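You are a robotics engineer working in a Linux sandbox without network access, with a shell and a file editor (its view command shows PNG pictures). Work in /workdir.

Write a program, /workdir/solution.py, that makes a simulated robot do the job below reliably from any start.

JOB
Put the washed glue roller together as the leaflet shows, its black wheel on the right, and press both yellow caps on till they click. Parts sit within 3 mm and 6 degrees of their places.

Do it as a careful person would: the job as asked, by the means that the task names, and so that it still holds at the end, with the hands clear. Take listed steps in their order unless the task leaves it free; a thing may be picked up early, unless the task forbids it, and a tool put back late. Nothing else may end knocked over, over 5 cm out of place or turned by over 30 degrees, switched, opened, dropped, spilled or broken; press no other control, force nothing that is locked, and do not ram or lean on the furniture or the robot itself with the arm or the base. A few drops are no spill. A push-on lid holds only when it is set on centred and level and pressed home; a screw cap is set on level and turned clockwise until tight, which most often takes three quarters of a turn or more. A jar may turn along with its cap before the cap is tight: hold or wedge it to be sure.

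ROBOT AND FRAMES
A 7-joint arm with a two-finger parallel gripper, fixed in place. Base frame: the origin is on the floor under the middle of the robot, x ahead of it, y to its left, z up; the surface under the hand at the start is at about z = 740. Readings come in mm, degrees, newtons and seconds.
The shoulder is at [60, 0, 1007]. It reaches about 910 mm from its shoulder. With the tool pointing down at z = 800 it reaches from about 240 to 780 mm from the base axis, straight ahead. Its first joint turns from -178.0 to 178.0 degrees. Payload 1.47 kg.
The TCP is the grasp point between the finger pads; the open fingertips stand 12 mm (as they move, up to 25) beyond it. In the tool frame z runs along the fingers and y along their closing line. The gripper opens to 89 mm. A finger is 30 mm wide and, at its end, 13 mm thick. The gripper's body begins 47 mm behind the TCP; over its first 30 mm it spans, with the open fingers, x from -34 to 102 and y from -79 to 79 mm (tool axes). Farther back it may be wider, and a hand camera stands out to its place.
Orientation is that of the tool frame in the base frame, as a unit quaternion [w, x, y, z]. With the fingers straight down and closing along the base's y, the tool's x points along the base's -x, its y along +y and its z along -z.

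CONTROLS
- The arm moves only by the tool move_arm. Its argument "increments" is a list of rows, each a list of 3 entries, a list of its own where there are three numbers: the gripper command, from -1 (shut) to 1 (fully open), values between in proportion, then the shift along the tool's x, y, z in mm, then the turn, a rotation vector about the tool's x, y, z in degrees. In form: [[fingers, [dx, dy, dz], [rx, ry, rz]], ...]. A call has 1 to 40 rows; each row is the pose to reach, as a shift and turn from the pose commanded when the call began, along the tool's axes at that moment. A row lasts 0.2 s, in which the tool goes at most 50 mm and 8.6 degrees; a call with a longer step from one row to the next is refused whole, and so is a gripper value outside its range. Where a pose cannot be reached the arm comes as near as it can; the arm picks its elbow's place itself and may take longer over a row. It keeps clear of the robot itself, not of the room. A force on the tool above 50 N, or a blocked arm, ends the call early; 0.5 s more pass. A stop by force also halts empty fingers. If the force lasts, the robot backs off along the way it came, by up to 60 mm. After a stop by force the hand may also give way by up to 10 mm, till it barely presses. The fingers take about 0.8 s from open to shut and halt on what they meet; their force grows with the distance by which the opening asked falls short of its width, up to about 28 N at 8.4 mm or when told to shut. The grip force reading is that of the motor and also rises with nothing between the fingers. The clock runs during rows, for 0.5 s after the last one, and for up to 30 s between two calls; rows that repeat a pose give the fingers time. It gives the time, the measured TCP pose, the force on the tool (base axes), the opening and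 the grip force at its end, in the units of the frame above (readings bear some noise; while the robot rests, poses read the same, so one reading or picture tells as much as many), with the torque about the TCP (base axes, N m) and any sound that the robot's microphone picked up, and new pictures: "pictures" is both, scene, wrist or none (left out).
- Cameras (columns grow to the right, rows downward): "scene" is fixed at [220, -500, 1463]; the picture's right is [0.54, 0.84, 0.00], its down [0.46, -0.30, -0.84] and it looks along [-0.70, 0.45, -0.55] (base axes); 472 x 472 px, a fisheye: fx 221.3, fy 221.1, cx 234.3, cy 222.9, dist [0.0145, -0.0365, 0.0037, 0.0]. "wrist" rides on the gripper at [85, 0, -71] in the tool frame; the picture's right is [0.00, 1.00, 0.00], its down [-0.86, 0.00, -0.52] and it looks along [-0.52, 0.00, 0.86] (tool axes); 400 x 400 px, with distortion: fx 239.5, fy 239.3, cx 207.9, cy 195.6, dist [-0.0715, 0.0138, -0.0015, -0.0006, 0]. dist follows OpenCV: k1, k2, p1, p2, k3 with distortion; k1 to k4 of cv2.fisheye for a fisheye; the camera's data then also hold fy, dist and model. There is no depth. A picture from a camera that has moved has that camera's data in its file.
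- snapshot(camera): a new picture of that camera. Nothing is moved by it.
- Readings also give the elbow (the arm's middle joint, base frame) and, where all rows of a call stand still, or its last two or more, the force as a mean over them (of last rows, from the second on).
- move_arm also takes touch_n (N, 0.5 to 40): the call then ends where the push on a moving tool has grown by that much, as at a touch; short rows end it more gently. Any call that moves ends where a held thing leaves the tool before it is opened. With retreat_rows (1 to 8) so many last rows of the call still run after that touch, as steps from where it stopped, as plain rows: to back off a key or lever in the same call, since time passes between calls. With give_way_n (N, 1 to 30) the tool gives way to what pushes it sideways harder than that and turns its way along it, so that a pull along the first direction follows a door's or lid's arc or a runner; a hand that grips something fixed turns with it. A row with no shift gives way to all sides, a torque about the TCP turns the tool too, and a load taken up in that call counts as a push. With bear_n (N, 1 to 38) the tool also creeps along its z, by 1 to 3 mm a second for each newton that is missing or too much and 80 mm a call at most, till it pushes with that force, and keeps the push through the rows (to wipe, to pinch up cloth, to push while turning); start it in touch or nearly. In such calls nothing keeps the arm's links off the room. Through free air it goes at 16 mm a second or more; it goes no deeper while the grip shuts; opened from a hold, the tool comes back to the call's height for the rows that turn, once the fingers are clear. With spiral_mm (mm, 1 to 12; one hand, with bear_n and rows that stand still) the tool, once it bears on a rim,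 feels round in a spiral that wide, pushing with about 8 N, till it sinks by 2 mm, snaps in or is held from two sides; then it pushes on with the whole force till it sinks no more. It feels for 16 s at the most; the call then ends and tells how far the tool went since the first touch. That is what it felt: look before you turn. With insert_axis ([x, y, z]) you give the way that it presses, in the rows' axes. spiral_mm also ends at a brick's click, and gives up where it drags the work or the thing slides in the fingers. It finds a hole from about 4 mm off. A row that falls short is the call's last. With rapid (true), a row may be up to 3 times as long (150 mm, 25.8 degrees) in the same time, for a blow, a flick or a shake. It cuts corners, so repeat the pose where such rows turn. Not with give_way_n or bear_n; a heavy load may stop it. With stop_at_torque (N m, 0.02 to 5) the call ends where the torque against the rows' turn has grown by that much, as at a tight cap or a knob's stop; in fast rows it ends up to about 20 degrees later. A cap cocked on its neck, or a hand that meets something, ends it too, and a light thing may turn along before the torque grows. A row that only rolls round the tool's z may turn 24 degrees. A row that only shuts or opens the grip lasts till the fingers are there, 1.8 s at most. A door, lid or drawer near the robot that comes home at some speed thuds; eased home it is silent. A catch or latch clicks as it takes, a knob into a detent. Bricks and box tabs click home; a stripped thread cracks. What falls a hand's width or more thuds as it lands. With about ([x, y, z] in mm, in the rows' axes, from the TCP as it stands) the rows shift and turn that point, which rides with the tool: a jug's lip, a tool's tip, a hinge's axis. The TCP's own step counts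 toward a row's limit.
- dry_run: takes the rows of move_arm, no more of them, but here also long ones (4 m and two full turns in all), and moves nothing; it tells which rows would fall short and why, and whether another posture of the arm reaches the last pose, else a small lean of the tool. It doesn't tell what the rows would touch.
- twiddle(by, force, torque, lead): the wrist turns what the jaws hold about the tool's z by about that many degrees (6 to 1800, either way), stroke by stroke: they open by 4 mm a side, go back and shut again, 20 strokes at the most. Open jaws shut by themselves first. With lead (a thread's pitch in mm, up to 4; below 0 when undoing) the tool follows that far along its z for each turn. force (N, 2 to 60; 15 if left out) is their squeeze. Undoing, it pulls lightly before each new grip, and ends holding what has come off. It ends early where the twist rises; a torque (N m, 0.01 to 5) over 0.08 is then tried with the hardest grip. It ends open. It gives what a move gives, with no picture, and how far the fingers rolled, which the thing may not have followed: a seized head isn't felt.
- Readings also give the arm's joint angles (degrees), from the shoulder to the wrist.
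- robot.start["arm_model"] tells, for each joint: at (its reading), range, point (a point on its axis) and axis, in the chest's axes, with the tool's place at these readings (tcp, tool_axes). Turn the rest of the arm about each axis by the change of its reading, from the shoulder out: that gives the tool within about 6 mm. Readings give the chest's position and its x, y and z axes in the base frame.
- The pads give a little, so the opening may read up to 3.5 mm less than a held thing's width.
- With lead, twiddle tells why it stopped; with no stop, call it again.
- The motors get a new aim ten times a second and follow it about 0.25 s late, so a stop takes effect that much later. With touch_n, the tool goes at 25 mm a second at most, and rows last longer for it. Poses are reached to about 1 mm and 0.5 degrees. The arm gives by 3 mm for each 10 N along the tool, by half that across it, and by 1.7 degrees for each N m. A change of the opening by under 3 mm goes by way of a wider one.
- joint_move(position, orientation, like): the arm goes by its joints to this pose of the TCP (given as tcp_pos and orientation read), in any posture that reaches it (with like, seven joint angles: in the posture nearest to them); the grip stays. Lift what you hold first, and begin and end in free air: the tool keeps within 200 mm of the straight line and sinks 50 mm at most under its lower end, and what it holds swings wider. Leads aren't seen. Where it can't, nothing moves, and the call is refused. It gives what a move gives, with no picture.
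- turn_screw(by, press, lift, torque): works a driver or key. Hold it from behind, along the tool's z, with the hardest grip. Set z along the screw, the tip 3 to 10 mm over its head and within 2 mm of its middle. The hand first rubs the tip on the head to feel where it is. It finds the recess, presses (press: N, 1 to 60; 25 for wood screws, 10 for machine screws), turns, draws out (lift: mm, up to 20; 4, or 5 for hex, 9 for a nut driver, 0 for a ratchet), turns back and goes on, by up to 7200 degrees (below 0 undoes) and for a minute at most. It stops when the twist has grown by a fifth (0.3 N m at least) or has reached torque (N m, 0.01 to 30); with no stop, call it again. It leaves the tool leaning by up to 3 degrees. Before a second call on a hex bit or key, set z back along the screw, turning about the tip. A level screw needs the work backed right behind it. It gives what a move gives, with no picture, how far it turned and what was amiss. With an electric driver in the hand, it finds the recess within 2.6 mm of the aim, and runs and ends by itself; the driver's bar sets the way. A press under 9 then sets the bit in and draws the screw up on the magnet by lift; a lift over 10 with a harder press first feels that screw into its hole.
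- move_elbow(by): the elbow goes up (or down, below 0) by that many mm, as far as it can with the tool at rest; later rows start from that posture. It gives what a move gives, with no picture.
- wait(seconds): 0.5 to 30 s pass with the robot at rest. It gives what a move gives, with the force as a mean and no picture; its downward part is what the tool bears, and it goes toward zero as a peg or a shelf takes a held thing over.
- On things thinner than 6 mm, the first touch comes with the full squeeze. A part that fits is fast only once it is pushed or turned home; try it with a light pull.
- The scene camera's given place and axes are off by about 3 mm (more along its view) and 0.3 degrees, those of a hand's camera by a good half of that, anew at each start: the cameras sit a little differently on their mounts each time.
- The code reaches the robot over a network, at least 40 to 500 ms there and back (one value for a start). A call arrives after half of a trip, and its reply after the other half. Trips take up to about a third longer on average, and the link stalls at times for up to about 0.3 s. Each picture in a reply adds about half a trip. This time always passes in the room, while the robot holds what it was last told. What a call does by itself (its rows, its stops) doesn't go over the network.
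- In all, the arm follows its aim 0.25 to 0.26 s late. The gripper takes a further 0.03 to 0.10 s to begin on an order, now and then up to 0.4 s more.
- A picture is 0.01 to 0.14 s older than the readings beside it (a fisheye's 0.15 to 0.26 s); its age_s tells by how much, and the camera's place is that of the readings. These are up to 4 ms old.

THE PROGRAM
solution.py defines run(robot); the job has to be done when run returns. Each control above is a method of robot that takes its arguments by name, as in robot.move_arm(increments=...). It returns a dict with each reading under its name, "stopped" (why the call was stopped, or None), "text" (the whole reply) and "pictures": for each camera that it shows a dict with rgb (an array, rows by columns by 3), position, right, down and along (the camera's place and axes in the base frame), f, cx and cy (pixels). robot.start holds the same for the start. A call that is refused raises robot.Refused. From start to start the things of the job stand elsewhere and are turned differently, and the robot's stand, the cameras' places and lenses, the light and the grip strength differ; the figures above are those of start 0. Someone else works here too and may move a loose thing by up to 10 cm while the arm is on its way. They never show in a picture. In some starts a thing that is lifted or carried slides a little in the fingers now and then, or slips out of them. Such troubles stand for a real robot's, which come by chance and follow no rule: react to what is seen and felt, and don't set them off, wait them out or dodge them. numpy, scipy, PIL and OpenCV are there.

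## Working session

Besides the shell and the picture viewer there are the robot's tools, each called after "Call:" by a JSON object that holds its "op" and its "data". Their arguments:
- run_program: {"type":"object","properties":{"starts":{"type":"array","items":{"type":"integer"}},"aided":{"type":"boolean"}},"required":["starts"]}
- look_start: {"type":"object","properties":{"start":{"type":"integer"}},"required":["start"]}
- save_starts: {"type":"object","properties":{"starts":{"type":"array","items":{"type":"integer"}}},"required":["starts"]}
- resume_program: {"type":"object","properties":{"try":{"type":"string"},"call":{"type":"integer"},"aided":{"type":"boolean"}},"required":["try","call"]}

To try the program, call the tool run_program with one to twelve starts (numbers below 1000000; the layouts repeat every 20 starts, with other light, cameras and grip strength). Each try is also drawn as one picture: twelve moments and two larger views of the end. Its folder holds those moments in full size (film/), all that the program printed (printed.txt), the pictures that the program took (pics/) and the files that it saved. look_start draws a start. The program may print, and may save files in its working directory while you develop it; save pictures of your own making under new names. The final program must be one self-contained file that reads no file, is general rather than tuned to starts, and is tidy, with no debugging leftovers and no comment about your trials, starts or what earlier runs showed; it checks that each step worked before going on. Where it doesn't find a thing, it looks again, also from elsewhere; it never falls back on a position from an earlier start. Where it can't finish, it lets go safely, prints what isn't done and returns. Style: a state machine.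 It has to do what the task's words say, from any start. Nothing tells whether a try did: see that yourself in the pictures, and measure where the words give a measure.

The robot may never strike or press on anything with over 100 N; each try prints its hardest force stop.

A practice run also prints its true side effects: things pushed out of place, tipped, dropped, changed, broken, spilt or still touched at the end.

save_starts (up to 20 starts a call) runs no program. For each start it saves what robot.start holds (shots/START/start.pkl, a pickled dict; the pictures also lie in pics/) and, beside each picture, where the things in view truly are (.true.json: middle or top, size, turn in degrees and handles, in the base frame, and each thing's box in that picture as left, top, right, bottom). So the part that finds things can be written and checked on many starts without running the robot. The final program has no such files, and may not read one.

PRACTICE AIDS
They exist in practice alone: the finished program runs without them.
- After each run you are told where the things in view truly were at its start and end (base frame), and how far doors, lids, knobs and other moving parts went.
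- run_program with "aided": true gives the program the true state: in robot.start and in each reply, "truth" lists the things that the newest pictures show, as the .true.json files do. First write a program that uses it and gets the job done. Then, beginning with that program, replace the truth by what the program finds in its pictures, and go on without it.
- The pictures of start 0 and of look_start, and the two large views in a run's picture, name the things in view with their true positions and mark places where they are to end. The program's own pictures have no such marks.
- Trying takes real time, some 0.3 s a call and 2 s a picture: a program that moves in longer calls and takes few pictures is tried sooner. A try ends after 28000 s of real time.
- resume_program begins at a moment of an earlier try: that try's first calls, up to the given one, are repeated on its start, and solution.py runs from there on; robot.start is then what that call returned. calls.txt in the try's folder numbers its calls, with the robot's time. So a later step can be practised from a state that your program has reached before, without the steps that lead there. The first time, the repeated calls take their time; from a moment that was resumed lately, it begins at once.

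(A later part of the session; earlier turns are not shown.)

```bash
cd /workdir && cat tools/dev.py tools/off.py tools/sv.py tools/lg.sh tools/mk.sh tools/t9.py tools/t10.py tools/t3.py tools/t6.py; ls runs | tr '\n' ' '; ls shots | head -30 | tr '\n' ' '
```

```text
# ---- development helpers
import pickle,time,sys
np.set_printoptions(precision=2,suppress=True,linewidth=170)
LOG=[]; OUT=None; JOB=None
def say(*a):
    global OUT
    OUT=OUT or open('log.txt','w'); print(*a,file=OUT,flush=True)
SHAPES={'roller frame':(FRAME,shift(0,14,-53)),'glue trough':(TROUGH,shift()),'glue wiper':(WIPER,shift()),'brass roller':(BRASS,shift(x=-9)),'rubber roller':(RUBBER,shift()),'feed shelf':(SHELF,shift()),'bearing cap':(CAP,shift())}
def truths(tr,name):
    return [Thing(SHAPES[name][0],shift(*t['centre'])@turn(z=t['yaw'])@SHAPES[name][1]) for t in tr if t['name']==name]
def _look(self):
    r=self.robot.snapshot(camera='wrist'); v=View(r['pictures']['wrist'],self.tool[:3,3],self.opening,self.mount); v.id=len(LOG)
    LOG.append(dict(pic=v.data,tcp=self.tool[:3,3].copy(),opening=self.opening,mount=self.mount.copy(),t=self.reading['t'],truth=r.get('truth'),fits=[],hold=JOB and JOB.hold,
        things=[(t.shape.colour,t.pose) for t in JOB.things()] if JOB and JOB.frame else []))
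    say(f'  look #{v.id}'); return v
Arm.look=_look
_follow=Arm.follow
def _f(self,start,poses,**o):
    t0=self.tool; s=_follow(self,start,poses,**o); r=self.reading
    if o or s or len(poses)==3 and np.allclose(start,poses[-1]) or 'heard' in r:
        say(f"   mv t={r['t']} {({k:v for k,v in o.items() if k!='insert_axis'})} asked={(poses[-1]-start)[:3,3].round(1)} went={(self.tool-t0)[:3,3].round(1)} F={r['wrist_force']} w={r['gripper_width']}"+(f" lift={JOB.lift():.1f}" if JOB and JOB.hold is not None else ''),r.get('heard',''),(s or '')[:90].replace('the force on the tool changed by as much as was asked','TOUCH'))
    return s
Arm.follow=_f
_refit=refit
def refit(thing,views,others,slack=None,at=None,**k):
    c=_refit(thing,views,others,slack,at,**k)
    if at is None:
        say(f"    fit {c.shape.colour} {[v.id for v in views]} moved={np.r_[c.position-thing.position,untwist(inverse(thing.pose)@c.pose)[3:]].round(1)} sup={c.support:.2f}/{c.seen} cr={c.credit:.2f} cl={c.clarity:.2f}")
        for v in views: LOG[v.id]['fits'].append((c.shape.colour,c.pose,v.jitter.copy()))
    return c
_search=search
def search(shape,views,*a,**k):
    t0=time.process_time(); c=_search(shape,views,*a,**k)
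    say(f"    search {shape.colour} -> "+(f"{c.position.round(1)} {untwist(c.pose)[3:].round()} sup={c.support:.2f} cr={c.credit:.2f}" if c else 'None'),f'{time.process_time()-t0:.0f}s')
    if c:
        for v in views: LOG[v.id]['fits'].append((c.shape.colour,c.pose,v.jitter.copy()))
    return c
_misfit=misfit
def misfit(shape,at,goal):
    m=_misfit(shape,at,goal); say(f'    misfit {m[0]:.1f} mm {m[1]:.1f} deg',(at-goal)[:3,3].round(1)); return m
_in_hand=Assembly.in_hand
def _ih(self,view,others):
    h=self.hold; r=_in_hand(self,view,others)
    if h is not self.hold:
        say('    HOLD',untwist(inverse(h)@self.hold).round(1),f'cl={r.clarity:.2f}'); LOG[view.id]['fits'].append((r.shape.colour,r.pose,view.jitter.copy()))
    return r
Assembly.in_hand=_ih
def _wrap(name):
    f=getattr(Assembly,name)
    def g(self):
        say(f"== {name} [{self.step.name}] t={self.arm.reading['t']} cpu={time.process_time():.0f}")
        try: r=f(self)
        except Exception as e: say('!! ',repr(e)); raise
        if name=='choose_grasp':
            p=self.plan; say(f"    plan w={p.width}+{p.spare} lean={lean_of(p.tool):.0f}/{lean_of(p.goal@inverse(p.hold)):.0f} drop={p.drop} cost={p.cost:.1f} staging={self.staging} at={p.tool[:3,3].round()}")
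        if name=='calibrate': say('    mount',self.arm.mount,untwist(self.frame.pose),self.frame.support)
        return r
    setattr(Assembly,name,g)
for _n in 'survey calibrate take_stock locate choose_grasp pick set_down carry insert press check recover give_up withdraw put_back inspect'.split():
    if hasattr(Assembly,_n): _wrap(_n)
def save(): pickle.dump(LOG,open('log.pkl','wb'))
def run(robot):
    global JOB
    JOB=Assembly(robot)
    try: JOB.run()
    finally: save()
# offline loader: exec src + dev
import glob,sys,pickle,time
sys.path.insert(0,'/workdir/tools')
for f in sorted(glob.glob('/workdir/src/[1-8]*.py')): exec(compile(open(f).read(),f,'exec'))
np.set_printoptions(precision=2,suppress=True,linewidth=170)
from mont import mont
SHAPES={'roller frame':(FRAME,shift(0,14,-53)),'glue trough':(TROUGH,shift()),'glue wiper':(WIPER,shift()),'brass roller':(BRASS,shift(x=-9)),'rubber roller':(RUBBER,shift()),'feed shelf':(SHELF,shift()),'bearing cap':(CAP,shift())}
def load(tag):
    L=pickle.load(open(glob.glob(f'/workdir/runs/*{tag}/log.pkl')[-1],'rb')); m=np.zeros(6)
    return [View(l['pic'],l['tcp'],l['opening'],m) for l in L],L
def alltruth(L):
    out={}
    for l in L:
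        for t in l.get('truth') or []:
            k=[k for k in out if k[0]==t['name'] and norm(np.array(k[1])-t['centre'])<5]
            if not k: out[(t['name'],tuple(t['centre']))]=t
    return list(out.values())
def truths(tr,name):
    return [Thing(SHAPES[name][0],shift(*t['centre'])@turn(z=t['yaw'])@SHAPES[name][1]) for t in tr if t['name']==name]
def draw(v,things,sc=2,others=(),col=(0,255,0)):
    im=cv2.resize(v.data['rgb'],None,fx=sc,fy=sc,interpolation=cv2.INTER_CUBIC)
    for t in things:
        _,px,_=v.edges_of(t,[o for o in (*things,*others) if o is not t])
        for p in np.round((px+.5)*sc-.5).astype(int): im[p[1],p[0]]=col
    return im[:int(355*sc)]
BY={s.colour:s for s in (FRAME,RACK,LEAFLET,TROUGH,WIPER,CAP,SHELF,BRASS,RUBBER)}
def loadrun(tag): return pickle.load(open(sorted(glob.glob(f'/workdir/runs/*{tag}*/log.pkl'))[-1],'rb'))
def mkview(l): return View(l['pic'],l['tcp'],l['opening'],l['mount'].copy())
def known(l): return [Thing(BY[c],p) for c,p in l['things']]
def bigdraw(v,things,sc,others=(),col=(255,0,0)):
    im=cv2.resize(v.data['rgb'],None,fx=sc,fy=sc,interpolation=cv2.INTER_CUBIC)
    for t in things:
        _,px,_=v.edges_of(t,[o for o in (*things,*others) if o is not t])
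        for p in np.round((px+.5)*sc-.5).astype(int): cv2.circle(im,(int(p[0]),int(p[1])),int(sc>=3),col,-1)
    return im[:int(355*sc)]
# sv.py RUNTAG "[ids]" cols scale [nofit]
exec(open('/workdir/tools/off.py').read())
import os
d=sorted(glob.glob(f'/workdir/runs/*{sys.argv[1]}*'))[-1]
L=pickle.load(open(d+'/log.pkl','rb'))
BY={s.colour:s for s in (FRAME,RACK,LEAFLET,TROUGH,WIPER,CAP,SHELF,BRASS,RUBBER)}
ids=eval(sys.argv[2]); sc=float(sys.argv[4]) if len(sys.argv)>4 else 1.5; ims=[]
for i in ids:
    l=L[i]; v=View(l['pic'],l['tcp'],l['opening'],l['mount']); last={}
    for c,p,j in l['fits']: last[c]=Thing(BY[c],p); v.jitter=j
    im=bigdraw(v,[] if len(sys.argv)>5 else list(last.values()),sc,col=(0,255,0)).copy(); cv2.putText(im,str(i),(3,14),0,.5,(255,255,0)); ims.append(im)
mont(ims,int(sys.argv[3]),'/workdir/out/a.png',1)
#!/bin/bash
# lg.sh RUNTAG FROM_REGEX [nlines] [occurrence]
f=$(ls -d /workdir/runs/*$1* | tail -1)/log.txt
awk -v pat="$2" -v occ="${4:-1}" '$0~pat{c++} c>=occ{print}' $f | grep -v "look #" | grep -v "asked=\[0. 0. 0.\] went.*F=.*w=[0-9.]* *$" | sed -e 's/; the command.*//' -e 's/stopped in row [0-9]*: //' -e 's/it sank and bears.*/SANK/' -e "s/'//g" -e 's/  */ /g' -e 's/\[ /[/g' -e 's/ \]/]/g' | cut -c1-170 | head -${3:-40}
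#!/bin/bash
cd /workdir; cat src/[1-8]*.py tools/dev.py tools/$1.py > solution.py; python3 -c "import solution"
exec(open('/workdir/tools/off.py').read())
L=loadrun('013_')
for i in (18,19,20,21,22,23): print(i,untwist(inverse(L[18]['hold'])@L[i]['hold']))
ims=[]
for i in (18,19,23):
    v=mkview(L[i]); 
    for dx in (-4,-2,0,2,4):
      for dz in (0,3):
        t=Thing(TROUGH,v.tool@L[18]['hold']@shift(dx,0,dz),(1.5,.7,1.5,1,2,1),v.tool[:3,:3]); fit([t],[v],[],WIDE_SPANS)
        print(i,dx,dz,untwist(inverse(v.tool@L[18]['hold'])@t.pose),'%.2f %.2f'%(t.support,t.clarity))
    t=Thing(TROUGH,v.tool@L[18]['hold'],(1.5,.7,1.5,1,2,1),v.tool[:3,:3]); fit([t],[v],[],WIDE_SPANS)
    ims.append(bigdraw(v,[t],4)[420:,520:1150])
mont(ims,3,'out/a.png',1)
exec(open('/workdir/tools/off.py').read())
L=loadrun('015_start5'); ims=[]
for i in (53,54):
    v=mkview(L[i]); K=known(L[i]); F=[p for c,p,j in L[i]['fits'] if c=='red'][-1]; v.jitter=L[i]['fits'][-1][2]
    b=Thing(BRASS,F@shift(z=56)); c=v.project(b.position[None])[0]
    im=bigdraw(v,[b],4,K,col=(0,255,0)); x,y=np.clip((c*4-(480,450)).astype(int),0,(1600-960,1420-900)); ims.append(im[y:y+900,x:x+960])
for i in (48,51):
    v=mkview(L[i]); K=[k for k in known(L[i]) if k.shape is not BRASS]; b=Thing(BRASS,[p for c,p,j in L[i]['fits'] if c=='brass'][-1]); c=v.project(b.position[None])[0]
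    im=bigdraw(v,[b],3,K,col=(0,255,0)); ims.append(im[100:1000,120:1080])
mont(ims,2,'out/a.png',1)
exec(open('/workdir/tools/off.py').read())
def err(t,ts):
    if t is None or not ts: return '   ?'
    e=min((untwist(inverse(o.pose@w)@t.pose) for o in ts for w in t.shape.twins),key=lambda e:norm(e))
    return '%3.0f/%-2.0f'%(norm(e[:3]),norm(e[3:]))
for s in eval(sys.argv[1]):
    V,L=load(f'start{s}'); tr=alltruth(L); known=[]; line=f'{s} '; reg=table_top(V)&(norm(GRID[...,:2]-SHOULDER[:2])<950); cv2.imwrite(f'out/top{s}.png',reg.T[::-1,::-1].astype(np.uint8)*255)
    T={n:truths(tr,n) for n in SHAPES}
    T['rack']=[Thing(RACK,shift(z=-34)@T['rubber roller'][0].pose)]
    T['leaf']=[Thing(LEAFLET,shift(*t['centre'][:2],740)@turn(z=t['yaw'])@shift(y=-96)@turn(x=-30)) for t in tr if t['name']=='roller leaflet']
    for n,sh in (('leaf',LEAFLET),('roller frame',FRAME),('rack',RACK),('brass roller',BRASS),('rubber roller',RUBBER),('glue wiper',WIPER),('feed shelf',SHELF),('glue trough',TROUGH),('bearing cap',CAP),('bearing cap',CAP)):
        t0=time.time(); t=search(sh,V,known,reg if sh not in (BRASS,RUBBER,WIPER) else norm(GRID-known[2].position)<150,rests=sh.rests[:1],enough=.45 if sh in(BRASS,RUBBER,WIPER) else .55); c=t.credit if t else 0
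        line+=f'|{n.split()[-1][:2]} {err(t,T[n])} {c:.2f} {time.time()-t0:.0f}'
        if t: known.append(t)
    print(line,flush=True)
exec(open('/workdir/tools/off.py').read())
LEAF={122:(632,586,-54),123:None,133:(670,541,-37),134:None}
for s in eval(sys.argv[1]):
    V,L=load(f'start{s}'); tr=alltruth(L)
    T={n:truths(tr,n) for n in SHAPES}
    rack=Thing(RACK,shift(z=-34)@T['rubber roller'][0].pose)
    lf=[Thing(LEAFLET,shift(*t['centre'][:2],740)@turn(z=t['yaw'])@shift(y=-96)@turn(x=-30)) for t in tr if t['name']=='roller leaflet'] or [search(LEAFLET,V,[],table_top(V))]
    if s==121: w=T['glue wiper'][0]; w.pose=w.pose@turn(x=51)
    F=T['roller frame'][0]
    steps=[(T['glue trough'][0],shift(z=26),(0,)),(T['glue wiper'][0],shift(0,24.5,74),(0,10,20)),(T['brass roller'][0],shift(z=56),range(0,28,3)),(T['rubber roller'][0],shift(z=88),(0,3,6)),(T['bearing cap'][0],shift(72,0,109),(0,)),(T['bearing cap'][1],shift(-72,0,109),(0,)),(T['feed shelf'][0],shift(0,-56,71),(0,2,4))]
    things=[F,rack]+lf+[p for p,_,_ in steps]; line=f'{s}'
    for p,seat,drops in steps:
        t0=time.time(); pl=plan_move(p,[(g,0) for g in likenesses(p.shape,F.pose@seat)],[t for t in things if t is not p],drops)
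        if pl:
            end=pl.goal@inverse(p.pose)@pl.tool
            line+=f' |{p.shape.colour[:3]} w{pl.width:.0f}+{pl.spare} L{lean_of(pl.tool):.0f}/{lean_of(end):.0f} d{pl.drop} c{pl.cost:.0f} {time.time()-t0:.0f}s'
        else: line+=f' |{p.shape.colour[:3]} NONE {time.time()-t0:.0f}s'
        p.pose=F.pose@seat
    print(line,flush=True)
002_start1 003_start5 004_start5 005_start5 006_start5 007_start5 008_start5 009_start100 009_start102 010_start120 010_start121 010_start122 010_start123 010_start124 010_start125 010_start126 010_start127 010_start128 010_start129 011_start130 011_start131 011_start132 011_start133 011_start134 011_start135 011_start136 011_start137 011_start138 011_start139 012_start5 013_start5 014_start5 014_start7 015_start4 015_start5 015_start7 015_start9 0 1 10 11 12 13 14 15 16 17 18 19 2 3 4 5 6 7 8 9 
```

View /workdir/start0/pics/000_scene.png

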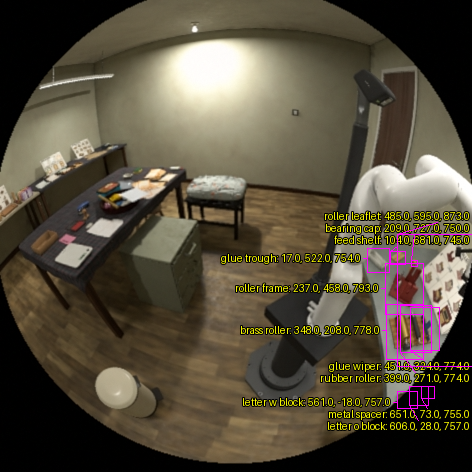

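```bash
cd /workdir && export OMP_NUM_THREADS=1 OPENBLAS_NUM_THREADS=1 && tools/lg.sh 015_start4 "== locate" 50; cat runs/015_start4/printed.txt | head -30
```

```text
== locate [trough] t=47.6 cpu=22
 fit grey [10, 11] moved=[-0.1 -1.2 0.2 -0. -0. -0.3] sup=0.98/540 cr=0.81 cl=0.69
 fit grey [10, 11] moved=[-0. 0.1 0.5 -0.2 -0.2 -0.1] sup=0.98/540 cr=0.82 cl=0.69
== choose_grasp [trough] t=69.1 cpu=24
 plan w=56+20 lean=12/12 drop=0 cost=1.3 staging=False at=[366. 326. 778.]
== pick [trough] t=69.1 cpu=26
 fit grey [12] moved=[-0.8 -1.2 0.3 0. -0. 0.] sup=0.82/232 cr=0.72 cl=0.56
 mv t=83.8 {touch_n: 5} asked=[8.5 -1.3 -47.] went=[8.4 1.1 -46.2] F=[-0.2, 0.4, 0.5] w=75.9 
 fit grey [13] moved=[0.4 0.4 -0.2 0. 0. -0.3] sup=0.79/232 cr=0.70 cl=0.42
 mv t=86.3 {touch_n: 5} asked=[5.4 -2.5 -22.6] went=[6. -1.8 -21.7] F=[0.2, -0.2, 0.1] w=75.9 
 mv t=90.7 {touch_n: 12} asked=[-0. 0. 45.] went=[-0.7 -1.2 42.7] F=[0.3, -0.5, -0.2] w=56.2 lift=31.3 
 fit grey [14] moved=[0.2 0.1 0.6 -0. -0.2 0.1] sup=0.62/164 cr=0.48 cl=0.39
 HOLD [-0.1 -0.2 0.6 -0. -0.2 0.1] cl=0.39
== carry [trough] t=90.7 cpu=30
 fit grey [15] moved=[-0.3 0.3 0.6 -0.1 -1.6 0.4] sup=0.67/164 cr=0.59 cl=0.44
 fit red [15] moved=[-1.8 -0.3 0.1 -0. 0. 1.1] sup=0.73/187 cr=0.48 cl=0.50
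 fit grey [16] moved=[-0.2 0.3 0.6 -0.1 -1.6 0.4] sup=0.69/164 cr=0.61 cl=0.45
 fit red [16] moved=[0.4 -1.8 0.5 0. 0. -0.] sup=0.57/212 cr=0.23 cl=0.37
 fit grey [17] moved=[-0.3 0.3 0.6 -0.1 -1.5 0.4] sup=0.68/164 cr=0.60 cl=0.45
 fit red [17] moved=[0.3 -2. -0.1 0. -0. 0.1] sup=0.70/204 cr=0.25 cl=0.48
 fit grey [18] moved=[-0.3 0.3 0.6 -0.1 -1.6 0.4] sup=0.69/164 cr=0.60 cl=0.45
 fit red [18] moved=[0.6 -1.6 -0.1 0. 0.1 0.] sup=0.73/204 cr=0.26 cl=0.47
 fit grey [19] moved=[-0.3 0.3 0.6 -0.1 -1.5 0.4] sup=0.67/164 cr=0.59 cl=0.45
 fit red [19] moved=[0. -1.2 0.1 0. -0. 0.3] sup=0.64/197 cr=0.22 cl=0.40
 fit grey [20] moved=[-0.2 0.3 0.7 -0.1 -1.7 0.4] sup=0.66/164 cr=0.58 cl=0.45
 fit red [20] moved=[-0.7 -0.2 0.3 0. -0. 0.5] sup=0.51/161 cr=0.28 cl=0.35
!! Trouble(the frame is not where it was)
== recover [trough] t=109.0 cpu=33
 mv t=111.0 {touch_n: 12} asked=[0. -0. 10.] went=[1. 2.2 10.2] F=[0.4, 0.9, -0.7] w=56.2 lift=107.3 
== carry [trough] t=111.0 cpu=33
 fit grey [21] moved=[-0.2 0.3 0.6 -0.1 -1.6 0.4] sup=0.64/164 cr=0.57 cl=0.43
 fit red [21] moved=[-1.1 -0.5 0.3 -0. 0. 0.8] sup=0.70/185 cr=0.35 cl=0.49
 fit grey [22] moved=[-0.2 0.3 0.7 -0.1 -1.7 0.3] sup=0.68/164 cr=0.60 cl=0.45
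 fit red [22] moved=[-0. -1. 0.3 0. -0. -0.1] sup=0.81/213 cr=0.42 cl=0.53
 fit grey [23] moved=[-0.3 0.3 0.6 -0.1 -1.5 0.4] sup=0.67/164 cr=0.58 cl=0.45
 fit red [23] moved=[-1.1 0.1 -0.1 0. -0. 0.5] sup=0.41/199 cr=0.14 cl=0.27
!! Trouble(the frame is not where it was)
== recover [trough] t=117.0 cpu=35
 mv t=119.0 {touch_n: 12} asked=[0. 0. 10.] went=[0.8 0.4 11.2] F=[-0.5, -0.3, -1.2] w=56.2 lift=108.5 
== carry [trough] t=119.0 cpu=35
 fit grey [24] moved=[-0.2 0.3 0.7 -0.1 -1.7 0.3] sup=0.66/164 cr=0.58 cl=0.44
 fit red [24] moved=[-0.1 -1.4 0.2 0. -0. 0.3] sup=0.82/176 cr=0.68 cl=0.52
 fit grey [25] moved=[-0.2 0.3 0.6 -0.1 -1.6 0.3] sup=0.66/164 cr=0.58 cl=0.44
 fit red [25] moved=[0.2 -1.1 0.6 0. 0. 0.1] sup=0.76/206 cr=0.27 cl=0.50
 fit grey [26] moved=[-0.3 0.3 0.5 -0.1 -1.5 0.4] sup=0.67/164 cr=0.59 cl=0.44
 fit red [26] moved=[-0.5 -0.5 0.5 -0. 0. 0.3] sup=0.55/144 cr=0.44 cl=0.37
 fit grey [27] moved=[-0.2 0.3 0.7 -0.1 -1.7 0.3] sup=0.64/164 cr=0.56 cl=0.44
 fit red [27] moved=[-0.3 -1.9 0.4 0. -0.1 0.1] sup=0.76/208 cr=0.39 cl=0.50
 fit grey [28] moved=[-0.2 0.3 0.7 -0.1 -1.6 0.3] sup=0.67/164 cr=0.59 cl=0.44
 fit red [28] moved=[0.2 -1.3 0.1 0. 0. 0.1] sup=0.66/206 cr=0.23 cl=0.49
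trough: the frame is not where it was
trough: the frame is not where it was
trough: it did not go in
trough: the frame is not where it was
Not done: trough, wiper, brass roller, rubber roller, right cap, left cap, shelf
```

```bash
cd /workdir && tools/lg.sh 015_start9 "== locate .wiper" 70; echo; tools/lg.sh 015_start5 "== locate .wiper" 45
```

```text
== locate [wiper] t=133.6 cpu=45
 fit blue [19, 20] moved=[0.7 0.4 0. 0. 0. 0.1] sup=0.87/341 cr=0.58 cl=0.54
 fit blue [19, 20] moved=[-0. -0. -0.3 0.4 0.1 -0.] sup=0.88/341 cr=0.59 cl=0.55
== choose_grasp [wiper] t=143.4 cpu=46
 plan w=3+20 lean=0/0 drop=0 cost=0.0 staging=False at=[522. 323. 802.]
== pick [wiper] t=143.4 cpu=46
 fit blue [21] moved=[0.7 -0.7 0. -0. 0. -0.1] sup=0.96/160 cr=0.34 cl=0.55
 mv t=156.1 {touch_n: 5} asked=[0.7 0.4 -48.] went=[0.3 2.6 -48.5] F=[0.3, 0.0, 0.6] w=22.5 
 fit blue [22] moved=[0.3 -0.2 0. -0. -0. 0.1] sup=0.93/154 cr=0.49 cl=0.49
 mv t=158.4 {touch_n: 5} asked=[0.9 -1.2 -21.5] went=[0.7 -0.8 -21.6] F=[-0.3, 0.3, 0.6] w=22.5 
 mv t=162.7 {touch_n: 12} asked=[0. 0. 45.] went=[-0.4 -0.8 44.4] F=[-0.4, -0.3, 0.0] w=2.8 lift=4.4 
 fit blue [23] moved=[0. 0.1 -0.2 0.1 0.2 -0.2] sup=0.92/71 cr=0.27 cl=0.61
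 HOLD [-0.1 0.1 -0.2 0.1 0.2 -0.2] cl=0.61
== carry [wiper] t=162.7 cpu=49
 fit blue [24] moved=[1.2 -0.3 -0.1 -0. 0.6 0.1] sup=0.95/91 cr=0.71 cl=0.61
 fit red [24] moved=[-0.4 -0.5 0.6 0. -0.1 0.2] sup=0.86/389 cr=0.79 cl=0.47
 fit blue [25] moved=[0.3 -0. -0.1 -0.1 0.2 0.] sup=0.93/86 cr=0.73 cl=0.60
 fit red [25] moved=[-0.5 -0.2 0.7 0. -0. 0.1] sup=0.87/378 cr=0.83 cl=0.46
 fit blue [26] moved=[1.3 -0.3 -0.2 -0.1 0.4 0.] sup=0.92/91 cr=0.74 cl=0.60
 fit red [26] moved=[-0.9 -0.6 0.3 0. -0. 0.1] sup=0.88/374 cr=0.83 cl=0.46
 fit blue [27] moved=[1.3 -0.3 0. -0.1 -1. -0.] sup=0.92/91 cr=0.73 cl=0.59
 fit red [27] moved=[-0.6 -0.3 0.8 0. -0. 0.1] sup=0.85/373 cr=0.77 cl=0.45
 fit blue [28] moved=[1.2 -0.3 -0.2 0. -1.4 0.1] sup=0.98/91 cr=0.78 cl=0.60
 fit red [28] moved=[-0.1 -0.7 0.5 0. 0. -0.] sup=0.88/385 cr=0.83 cl=0.47
== insert [wiper] t=177.2 cpu=52
 mv t=179.2 {touch_n: 4} asked=[0. 0. -65.] went=[-0.2 0.7 -6.5] F=[-0.4, -1.2, 1.2] w=2.8 lift=56.5 TOUCH
 mv t=185.3 {bear_n: 8, spiral_mm: 2.5} asked=[0. 0. 0.] went=[6.9 -3. -28.] F=[-1.0, 0.1, 0.1] w=2.8 lift=28.9 SANK
!! Trouble(it did not go in)
== recover [wiper] t=185.3 cpu=52
 mv t=187.8 {touch_n: 12} asked=[-0. 0. 41.1] went=[0. 0.3 40.9] F=[0.8, 0.3, -0.3] w=3.0 lift=69.8 
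== carry [wiper] t=187.8 cpu=52
 fit blue [29] moved=[0.6 -0.1 -0.1 0.1 -1. 0.1] sup=0.96/83 cr=0.43 cl=0.58
 fit red [29] moved=[-0.8 -0.3 -0.4 0. -0. 0.1] sup=0.87/386 cr=0.80 cl=0.46
 fit blue [30] moved=[1. -0.3 -0.4 0.2 0.4 0.] sup=0.95/91 cr=0.56 cl=0.56
 fit red [30] moved=[-1.1 -0.7 0.5 -0. -0. 0.] sup=0.89/384 cr=0.84 cl=0.45
 fit blue [31] moved=[0.1 0.1 -0.3 0.1 0.7 0.] sup=0.97/73 cr=0.53 cl=0.61
 fit red [31] moved=[-0.1 0.3 0.5 0. -0. 0.] sup=0.87/379 cr=0.80 cl=0.47
 fit blue [32] moved=[1.2 -0.3 0. 0.1 0.9 0.2] sup=0.99/91 cr=0.45 cl=0.58
 fit red [32] moved=[-0.5 0. 0.9 0. -0. -0.1] sup=0.86/369 cr=0.82 cl=0.45
 fit blue [33] moved=[-0.2 0.2 0.2 -0. -2. 0.1] sup=0.99/69 cr=0.45 cl=0.59
 fit red [33] moved=[0.1 -0.3 0.4 -0. -0. 0.1] sup=0.86/375 cr=0.79 cl=0.45
 fit blue [34] moved=[0.8 -0.2 -0.4 0.2 -1.3 0.1] sup=0.96/87 cr=0.49 cl=0.57
 fit red [34] moved=[-0.7 -0.2 0.1 0. -0. 0.1] sup=0.85/383 cr=0.81 cl=0.48
== insert [wiper] t=201.1 cpu=55
 mv t=203.8 {touch_n: 4} asked=[0. 0. -64.1] went=[0.1 0.1 -24.7] F=[0.7, -0.5, 1.0] w=3.0 lift=37.4 TOUCH
 mv t=208.4 {bear_n: 8, spiral_mm: 2.5} asked=[0. 0. 0.] went=[2.8 0.7 -19.5] F=[0.6, 0.3, 0.5] w=3.0 lift=18.3 SANK
!! Trouble(it did not go in)
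== recover [wiper] t=208.4 cpu=55
 mv t=211.3 {touch_n: 12} asked=[0. -0. 51.7] went=[-0.5 0.6 51.] F=[-0.5, 0.3, -0.4] w=3.0 lift=69.3 
== carry [wiper] t=211.3 cpu=55
 fit blue [35] moved=[1.7 -0.6 -0.4 0.2 0.2 0.2] sup=0.92/91 cr=0.30 cl=0.53
 HOLD [-5.8 -0. -0.6 0.1 10. 0.1] cl=0.64
 fit red [35] moved=[0.1 -0.1 -0.2 0. -0.1 0.1] sup=0.85/393 cr=0.76 cl=0.45
 fit blue [36] moved=[-0.2 0.2 -0. -0.1 0.2 -0.2] sup=1.00/63 cr=0.58 cl=0.65
 fit red [36] moved=[-0.5 -0.7 0.6 -0. -0. 0.1] sup=0.79/292 cr=0.74 cl=0.43
 fit blue [37] moved=[-0.2 0.2 0.2 -0.2 0.1 -0.1] sup=0.97/63 cr=0.54 cl=0.59
 fit red [37] moved=[-1.2 -1. 0.6 -0. -0. 0.1] sup=0.77/293 cr=0.72 cl=0.44
== insert [wiper] t=220.1 cpu=58
 mv t=223.4 {touch_n: 4} asked=[0. 0. -64.6] went=[1.5 1.6 -27.7] F=[2.3, -0.9, -2.7] w=3.0 lift=34.9 TOUCH
 mv t=227.4 {bear_n: 8, spiral_mm: 2.5} asked=[0. 0. 0.] went=[1.2 -2.5 -23.8] F=[0.3, -1.5, 0.7] w=3.0 lift=11.1 SANK
!! Trouble(it did not go in)
== recover [wiper] t=227.4 cpu=58
 mv t=230.6 {touch_n: 12} asked=[0. 0. 58.9] went=[-1. 1.3 58.4] F=[-0.6, 0.5, -0.3] w=3.0 lift=69.5 
== carry [wiper] t=230.6 cpu=58
 fit blue [38] moved=[0. 0.1 0. -0.2 0.1 -0.4] sup=0.75/63 cr=0.46 cl=0.52
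 HOLD [0.3 0.2 4.9 -0.4 -8.7 -0.3] cl=0.61
 fit red [38] moved=[-1.2 -0.6 0.4 -0. 0. -0.] sup=0.80/294 cr=0.74 cl=0.45
 fit blue [39] moved=[0.2 -0.1 -0.1 0.2 -1.4 0.] sup=1.00/62 cr=0.44 cl=0.62
 fit red [39] moved=[-0.1 0.8 0.4 0. -0. 0.] sup=0.89/367 cr=0.84 cl=0.47
 fit blue [40] moved=[-0.4 -0.1 -0.4 0.4 1.9 0.1] sup=0.98/62 cr=0.57 cl=0.61

== locate [wiper] t=209.5 cpu=48
 fit blue [32, 33] moved=[0.8 2.6 -0.1 0. 0. 1.] sup=0.92/352 cr=0.62 cl=0.66
 fit blue [32, 33] moved=[-0.2 0. -0.8 0.3 -0. 0.] sup=0.91/352 cr=0.63 cl=0.66
== choose_grasp [wiper] t=218.8 cpu=49
 plan w=3+20 lean=0/0 drop=0 cost=0.0 staging=False at=[498. -239. 802.]
== pick [wiper] t=218.8 cpu=49
 fit blue [34] moved=[0.8 -2.3 0. -0. 0. 0.2] sup=1.00/166 cr=0.64 cl=0.66
 mv t=230.3 {touch_n: 5} asked=[0.6 -2.5 -47.7] went=[0.3 -2.1 -47.2] F=[0.0, -0.7, 0.7] w=22.9 
 fit blue [35] moved=[-0.2 0.7 -0. 0. -0. -0.2] sup=1.00/157 cr=0.76 cl=0.66
 mv t=232.6 {touch_n: 5} asked=[0.5 1. -23.2] went=[0.9 -0.2 -21.8] F=[0.0, -0.3, -0.2] w=22.9 
 mv t=236.8 {touch_n: 12} asked=[0. 0. 45.] went=[1.4 2.9 44.6] F=[-1.0, 0.8, 0.2] w=2.8 lift=5.7 
 fit blue [36] moved=[0.3 0.6 -0.1 0.2 -0.1 0.2] sup=1.00/68 cr=0.30 cl=0.69
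 HOLD [-0.6 0.3 -0.1 0.2 -0.1 0.2] cl=0.69
== carry [wiper] t=236.8 cpu=53
 fit blue [37] moved=[0.6 -0.9 0.2 2.1 0.5 -0.3] sup=0.67/83 cr=0.03 cl=0.48
 HOLD [-0. 0.3 -6.7 3.1 0.2 -0.4] cl=0.65
 fit red [37] moved=[0.9 -0.2 0.1 -0. -0. 0.1] sup=0.92/386 cr=0.87 cl=0.57
 fit blue [38] moved=[-0.2 -0.4 0.3 1.3 -2.3 0.1] sup=0.87/91 cr=0.08 cl=0.56
 fit red [38] moved=[0.8 0.1 0.1 -0. -0. -0.1] sup=0.92/390 cr=0.87 cl=0.58
 fit blue [39] moved=[-0.4 -0. -0.2 -2.5 -0.5 0.4] sup=0.99/78 cr=0.52 cl=0.69
 fit red [39] moved=[0.8 -0.2 0.1 -0. -0. 0.] sup=0.91/402 cr=0.86 cl=0.56
 fit blue [40] moved=[-0.3 -0.3 0.4 1.4 -2. 0.2] sup=0.87/92 cr=0.11 cl=0.62
 fit red [40] moved=[1.3 0.7 0.2 -0. -0. 0.] sup=0.94/382 cr=0.89 cl=0.57
 fit blue [41] moved=[-0.4 -0. -0.2 -2.5 -0.6 0.5] sup=0.97/78 cr=0.56 cl=0.69
 fit red [41] moved=[1.2 -0.8 -0.7 0. -0. 0.] sup=0.91/408 cr=0.86 cl=0.55
 fit blue [42] moved=[-0.2 -0. 0.2 0.8 -0.2 0.] sup=0.94/84 cr=0.05 cl=0.68
 fit red [42] moved=[0.9 -0.6 0.4 -0. -0. 0.1] sup=0.93/393 cr=0.88 cl=0.58
== insert [wiper] t=254.9 cpu=57
 mv t=257.7 {touch_n: 4} asked=[0. 0. -64.9] went=[-0.7 0.8 -25.6] F=[1.9, -0.3, -1.9] w=3.2 lift=37.2 TOUCH
 mv t=264.6 {bear_n: 8, spiral_mm: 2.5} asked=[0. 0. 0.] went=[0. -0.8 -37.4] F=[0.6, 0.4, 0.5] w=3.2 lift=-0.2 SANK
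 mv t=268.6 {touch_n: 12} asked=[0. 0. 51.4] went=[0.2 1.1 52.4] F=[0.0, -0.6, 0.3] w=8.1 
== check [wiper] t=268.6 cpu=57
 fit red [43, 44] moved=[0.2 0.1 0.2 0. 0.1 -0.] sup=0.90/1235 cr=0.88 cl=0.56
 fit blue [43, 44] moved=[-0.3 0.6 -0. -0.4 0.4 -0.] sup=0.91/334 cr=0.75 cl=0.60
 misfit 0.8 mm 0.5 deg [-0.5 0.6 -0.2]
== locate [brass roller] t=277.2 cpu=58
 fit brass [45, 46] moved=[0.5 -0.6 -0.1 -0. 0. 0.9] sup=0.85/363 cr=0.46 cl=0.56
 fit brass [45, 46] moved=[-0.2 -0. -0.5 -0. 0.1 -0.] sup=0.86/362 cr=0.47 cl=0.56
== choose_grasp [brass roller] t=285.9 cpu=59
 plan w=39.8+20 lean=0/10 drop=21 cost=3.8 staging=False at=[344. -276. 794.]
== pick [brass roller] t=285.9 cpu=61
 fit brass [47] moved=[0.3 0.2 -0. -0. 0. 0.] sup=0.76/172 cr=0.41 cl=0.39
 mv t=298.8 {touch_n: 5} asked=[-0.6 -1. -50.1] went=[0.5 -2.4 -51.8] F=[0.4, 0.3, -0.5] w=59.9 
 fit brass [48] moved=[0.3 -0. -0.1 -0. 0. 0.1] sup=0.77/162 cr=0.33 cl=0.37
 mv t=301.0 {touch_n: 5} asked=[-0.6 2.1 -21.] went=[-0.2 2.3 -21.5] F=[-0.2, 0.0, -0.4] w=59.9 
```

```bash
cd /workdir && export OMP_NUM_THREADS=1 OPENBLAS_NUM_THREADS=1 && python3 tools/sv.py 015_start4 "[12,13,14,15,16,20]" 3 1.5
```

```text
(no output)
```

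View /workdir/out/a.png

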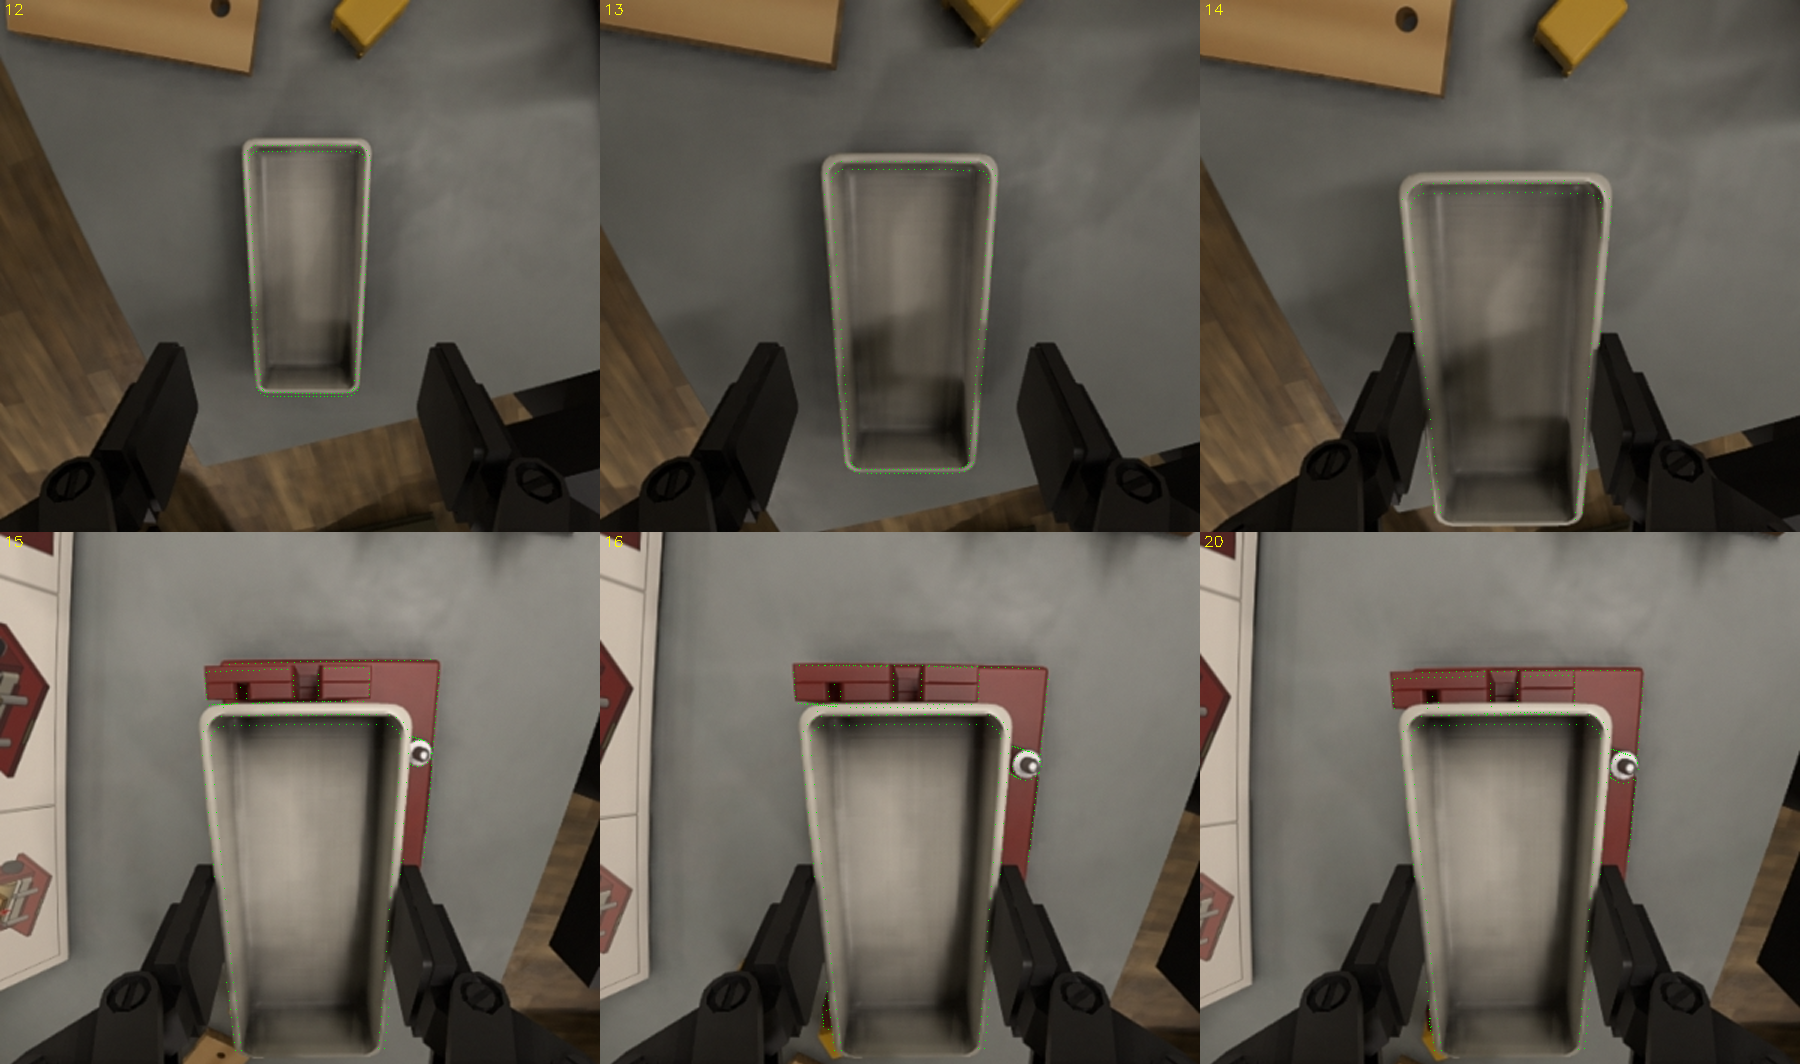

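```bash
cd /workdir && awk '{print}' runs/015_start9/calls.txt | sed -n '70,100p' | cut -c1-150; cat tools/ex8.py; python3 tools/sv.py 015_start9 "[24,28,34,35]" 2 2.2
```

```text
70 162.7 s move_arm
71 162.8 s snapshot
72 166.8 s move_arm
73 169.2 s move_arm
74 170.3 s move_arm
75 170.4 s snapshot
76 172.1 s move_arm
77 172.2 s snapshot
78 173.8 s move_arm
79 173.9 s snapshot
80 175.5 s move_arm
81 175.6 s snapshot
82 177.2 s move_arm
83 177.3 s snapshot
84 179.2 s move_arm
85 185.3 s move_arm
86 187.8 s move_arm
87 188.9 s move_arm
88 190.1 s move_arm
89 191.1 s move_arm
90 191.2 s snapshot
91 192.9 s move_arm
92 193.0 s snapshot
93 194.7 s move_arm
94 194.8 s snapshot
95 196.3 s move_arm
96 196.4 s snapshot
97 197.9 s move_arm
98 198.0 s snapshot
99 199.5 s move_arm
100 199.6 s snapshot
def run(robot):
    a=Arm(robot)
    def rep(tag,goal):
        r=a.reading; print(tag,'t',r['t'],'off',untwist(inverse(goal)@a.tool),r['joint angles'],'w %.0f b %.0f'%(norm(wrist_of(goal)[0]),wrist_of(goal)[1]),r['stopped'])
    def dry(goal):
        s=untwist(inverse(a.tool)@goal); r=robot.dry_run(increments=[[1,s[:3].tolist(),s[3:].tolist()]]); print('DRY',{k:v for k,v in r.items() if k not in('pictures','truth')})
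    def go(tag,*p):
        g=from_polar(np.array(p,float)); a.go(g); rep(tag,g)
    go('home',100,450,1050,0,0,0)
    dry(from_polar([100,600,900,0,0,0])); dry(from_polar([100,780,900,0,0,0]))
    go('far',100,780,900,0,0,0); print(a.reading['text'])
    t=a.tool; a.stay(3); rep('stay',t)
    go('back',100,600,900,0,0,0)
    go('again',100,600,900,0,0,0)
    for r,z,roll,lx,ly in ((806,790,0,0,-30),(806,790,0,0,-45),(806,790,0,0,-60),(600,900,0,0,0),(400,850,0,0,-20),(400,850,0,0,-40),(400,850,0,0,-60),(450,950,0,0,0),(450,850,90,45,0),(450,850,90,-45,0),(450,850,-120,30,-30),(450,850,150,0,40),(450,950,0,0,0),(330,850,0,0,-15),(330,850,0,0,-30),(330,850,60,10,-30),(300,900,-60,-20,-20),(450,950,0,0,0)):
        go(f'{r} {z} {roll} {lx} {ly}',110,r,z,roll,lx,ly)
    g=from_polar([110,450,1050,0,0,0]); a.go(g)
    q=Rotation.from_matrix(g[:3,:3]).as_quat()
    a.reading=robot.joint_move(position=g[:3,3].tolist(),orientation=[q[3],*q[:3]],like=[110,-10,0,110,0,80,0]); rep('jm',g)
```

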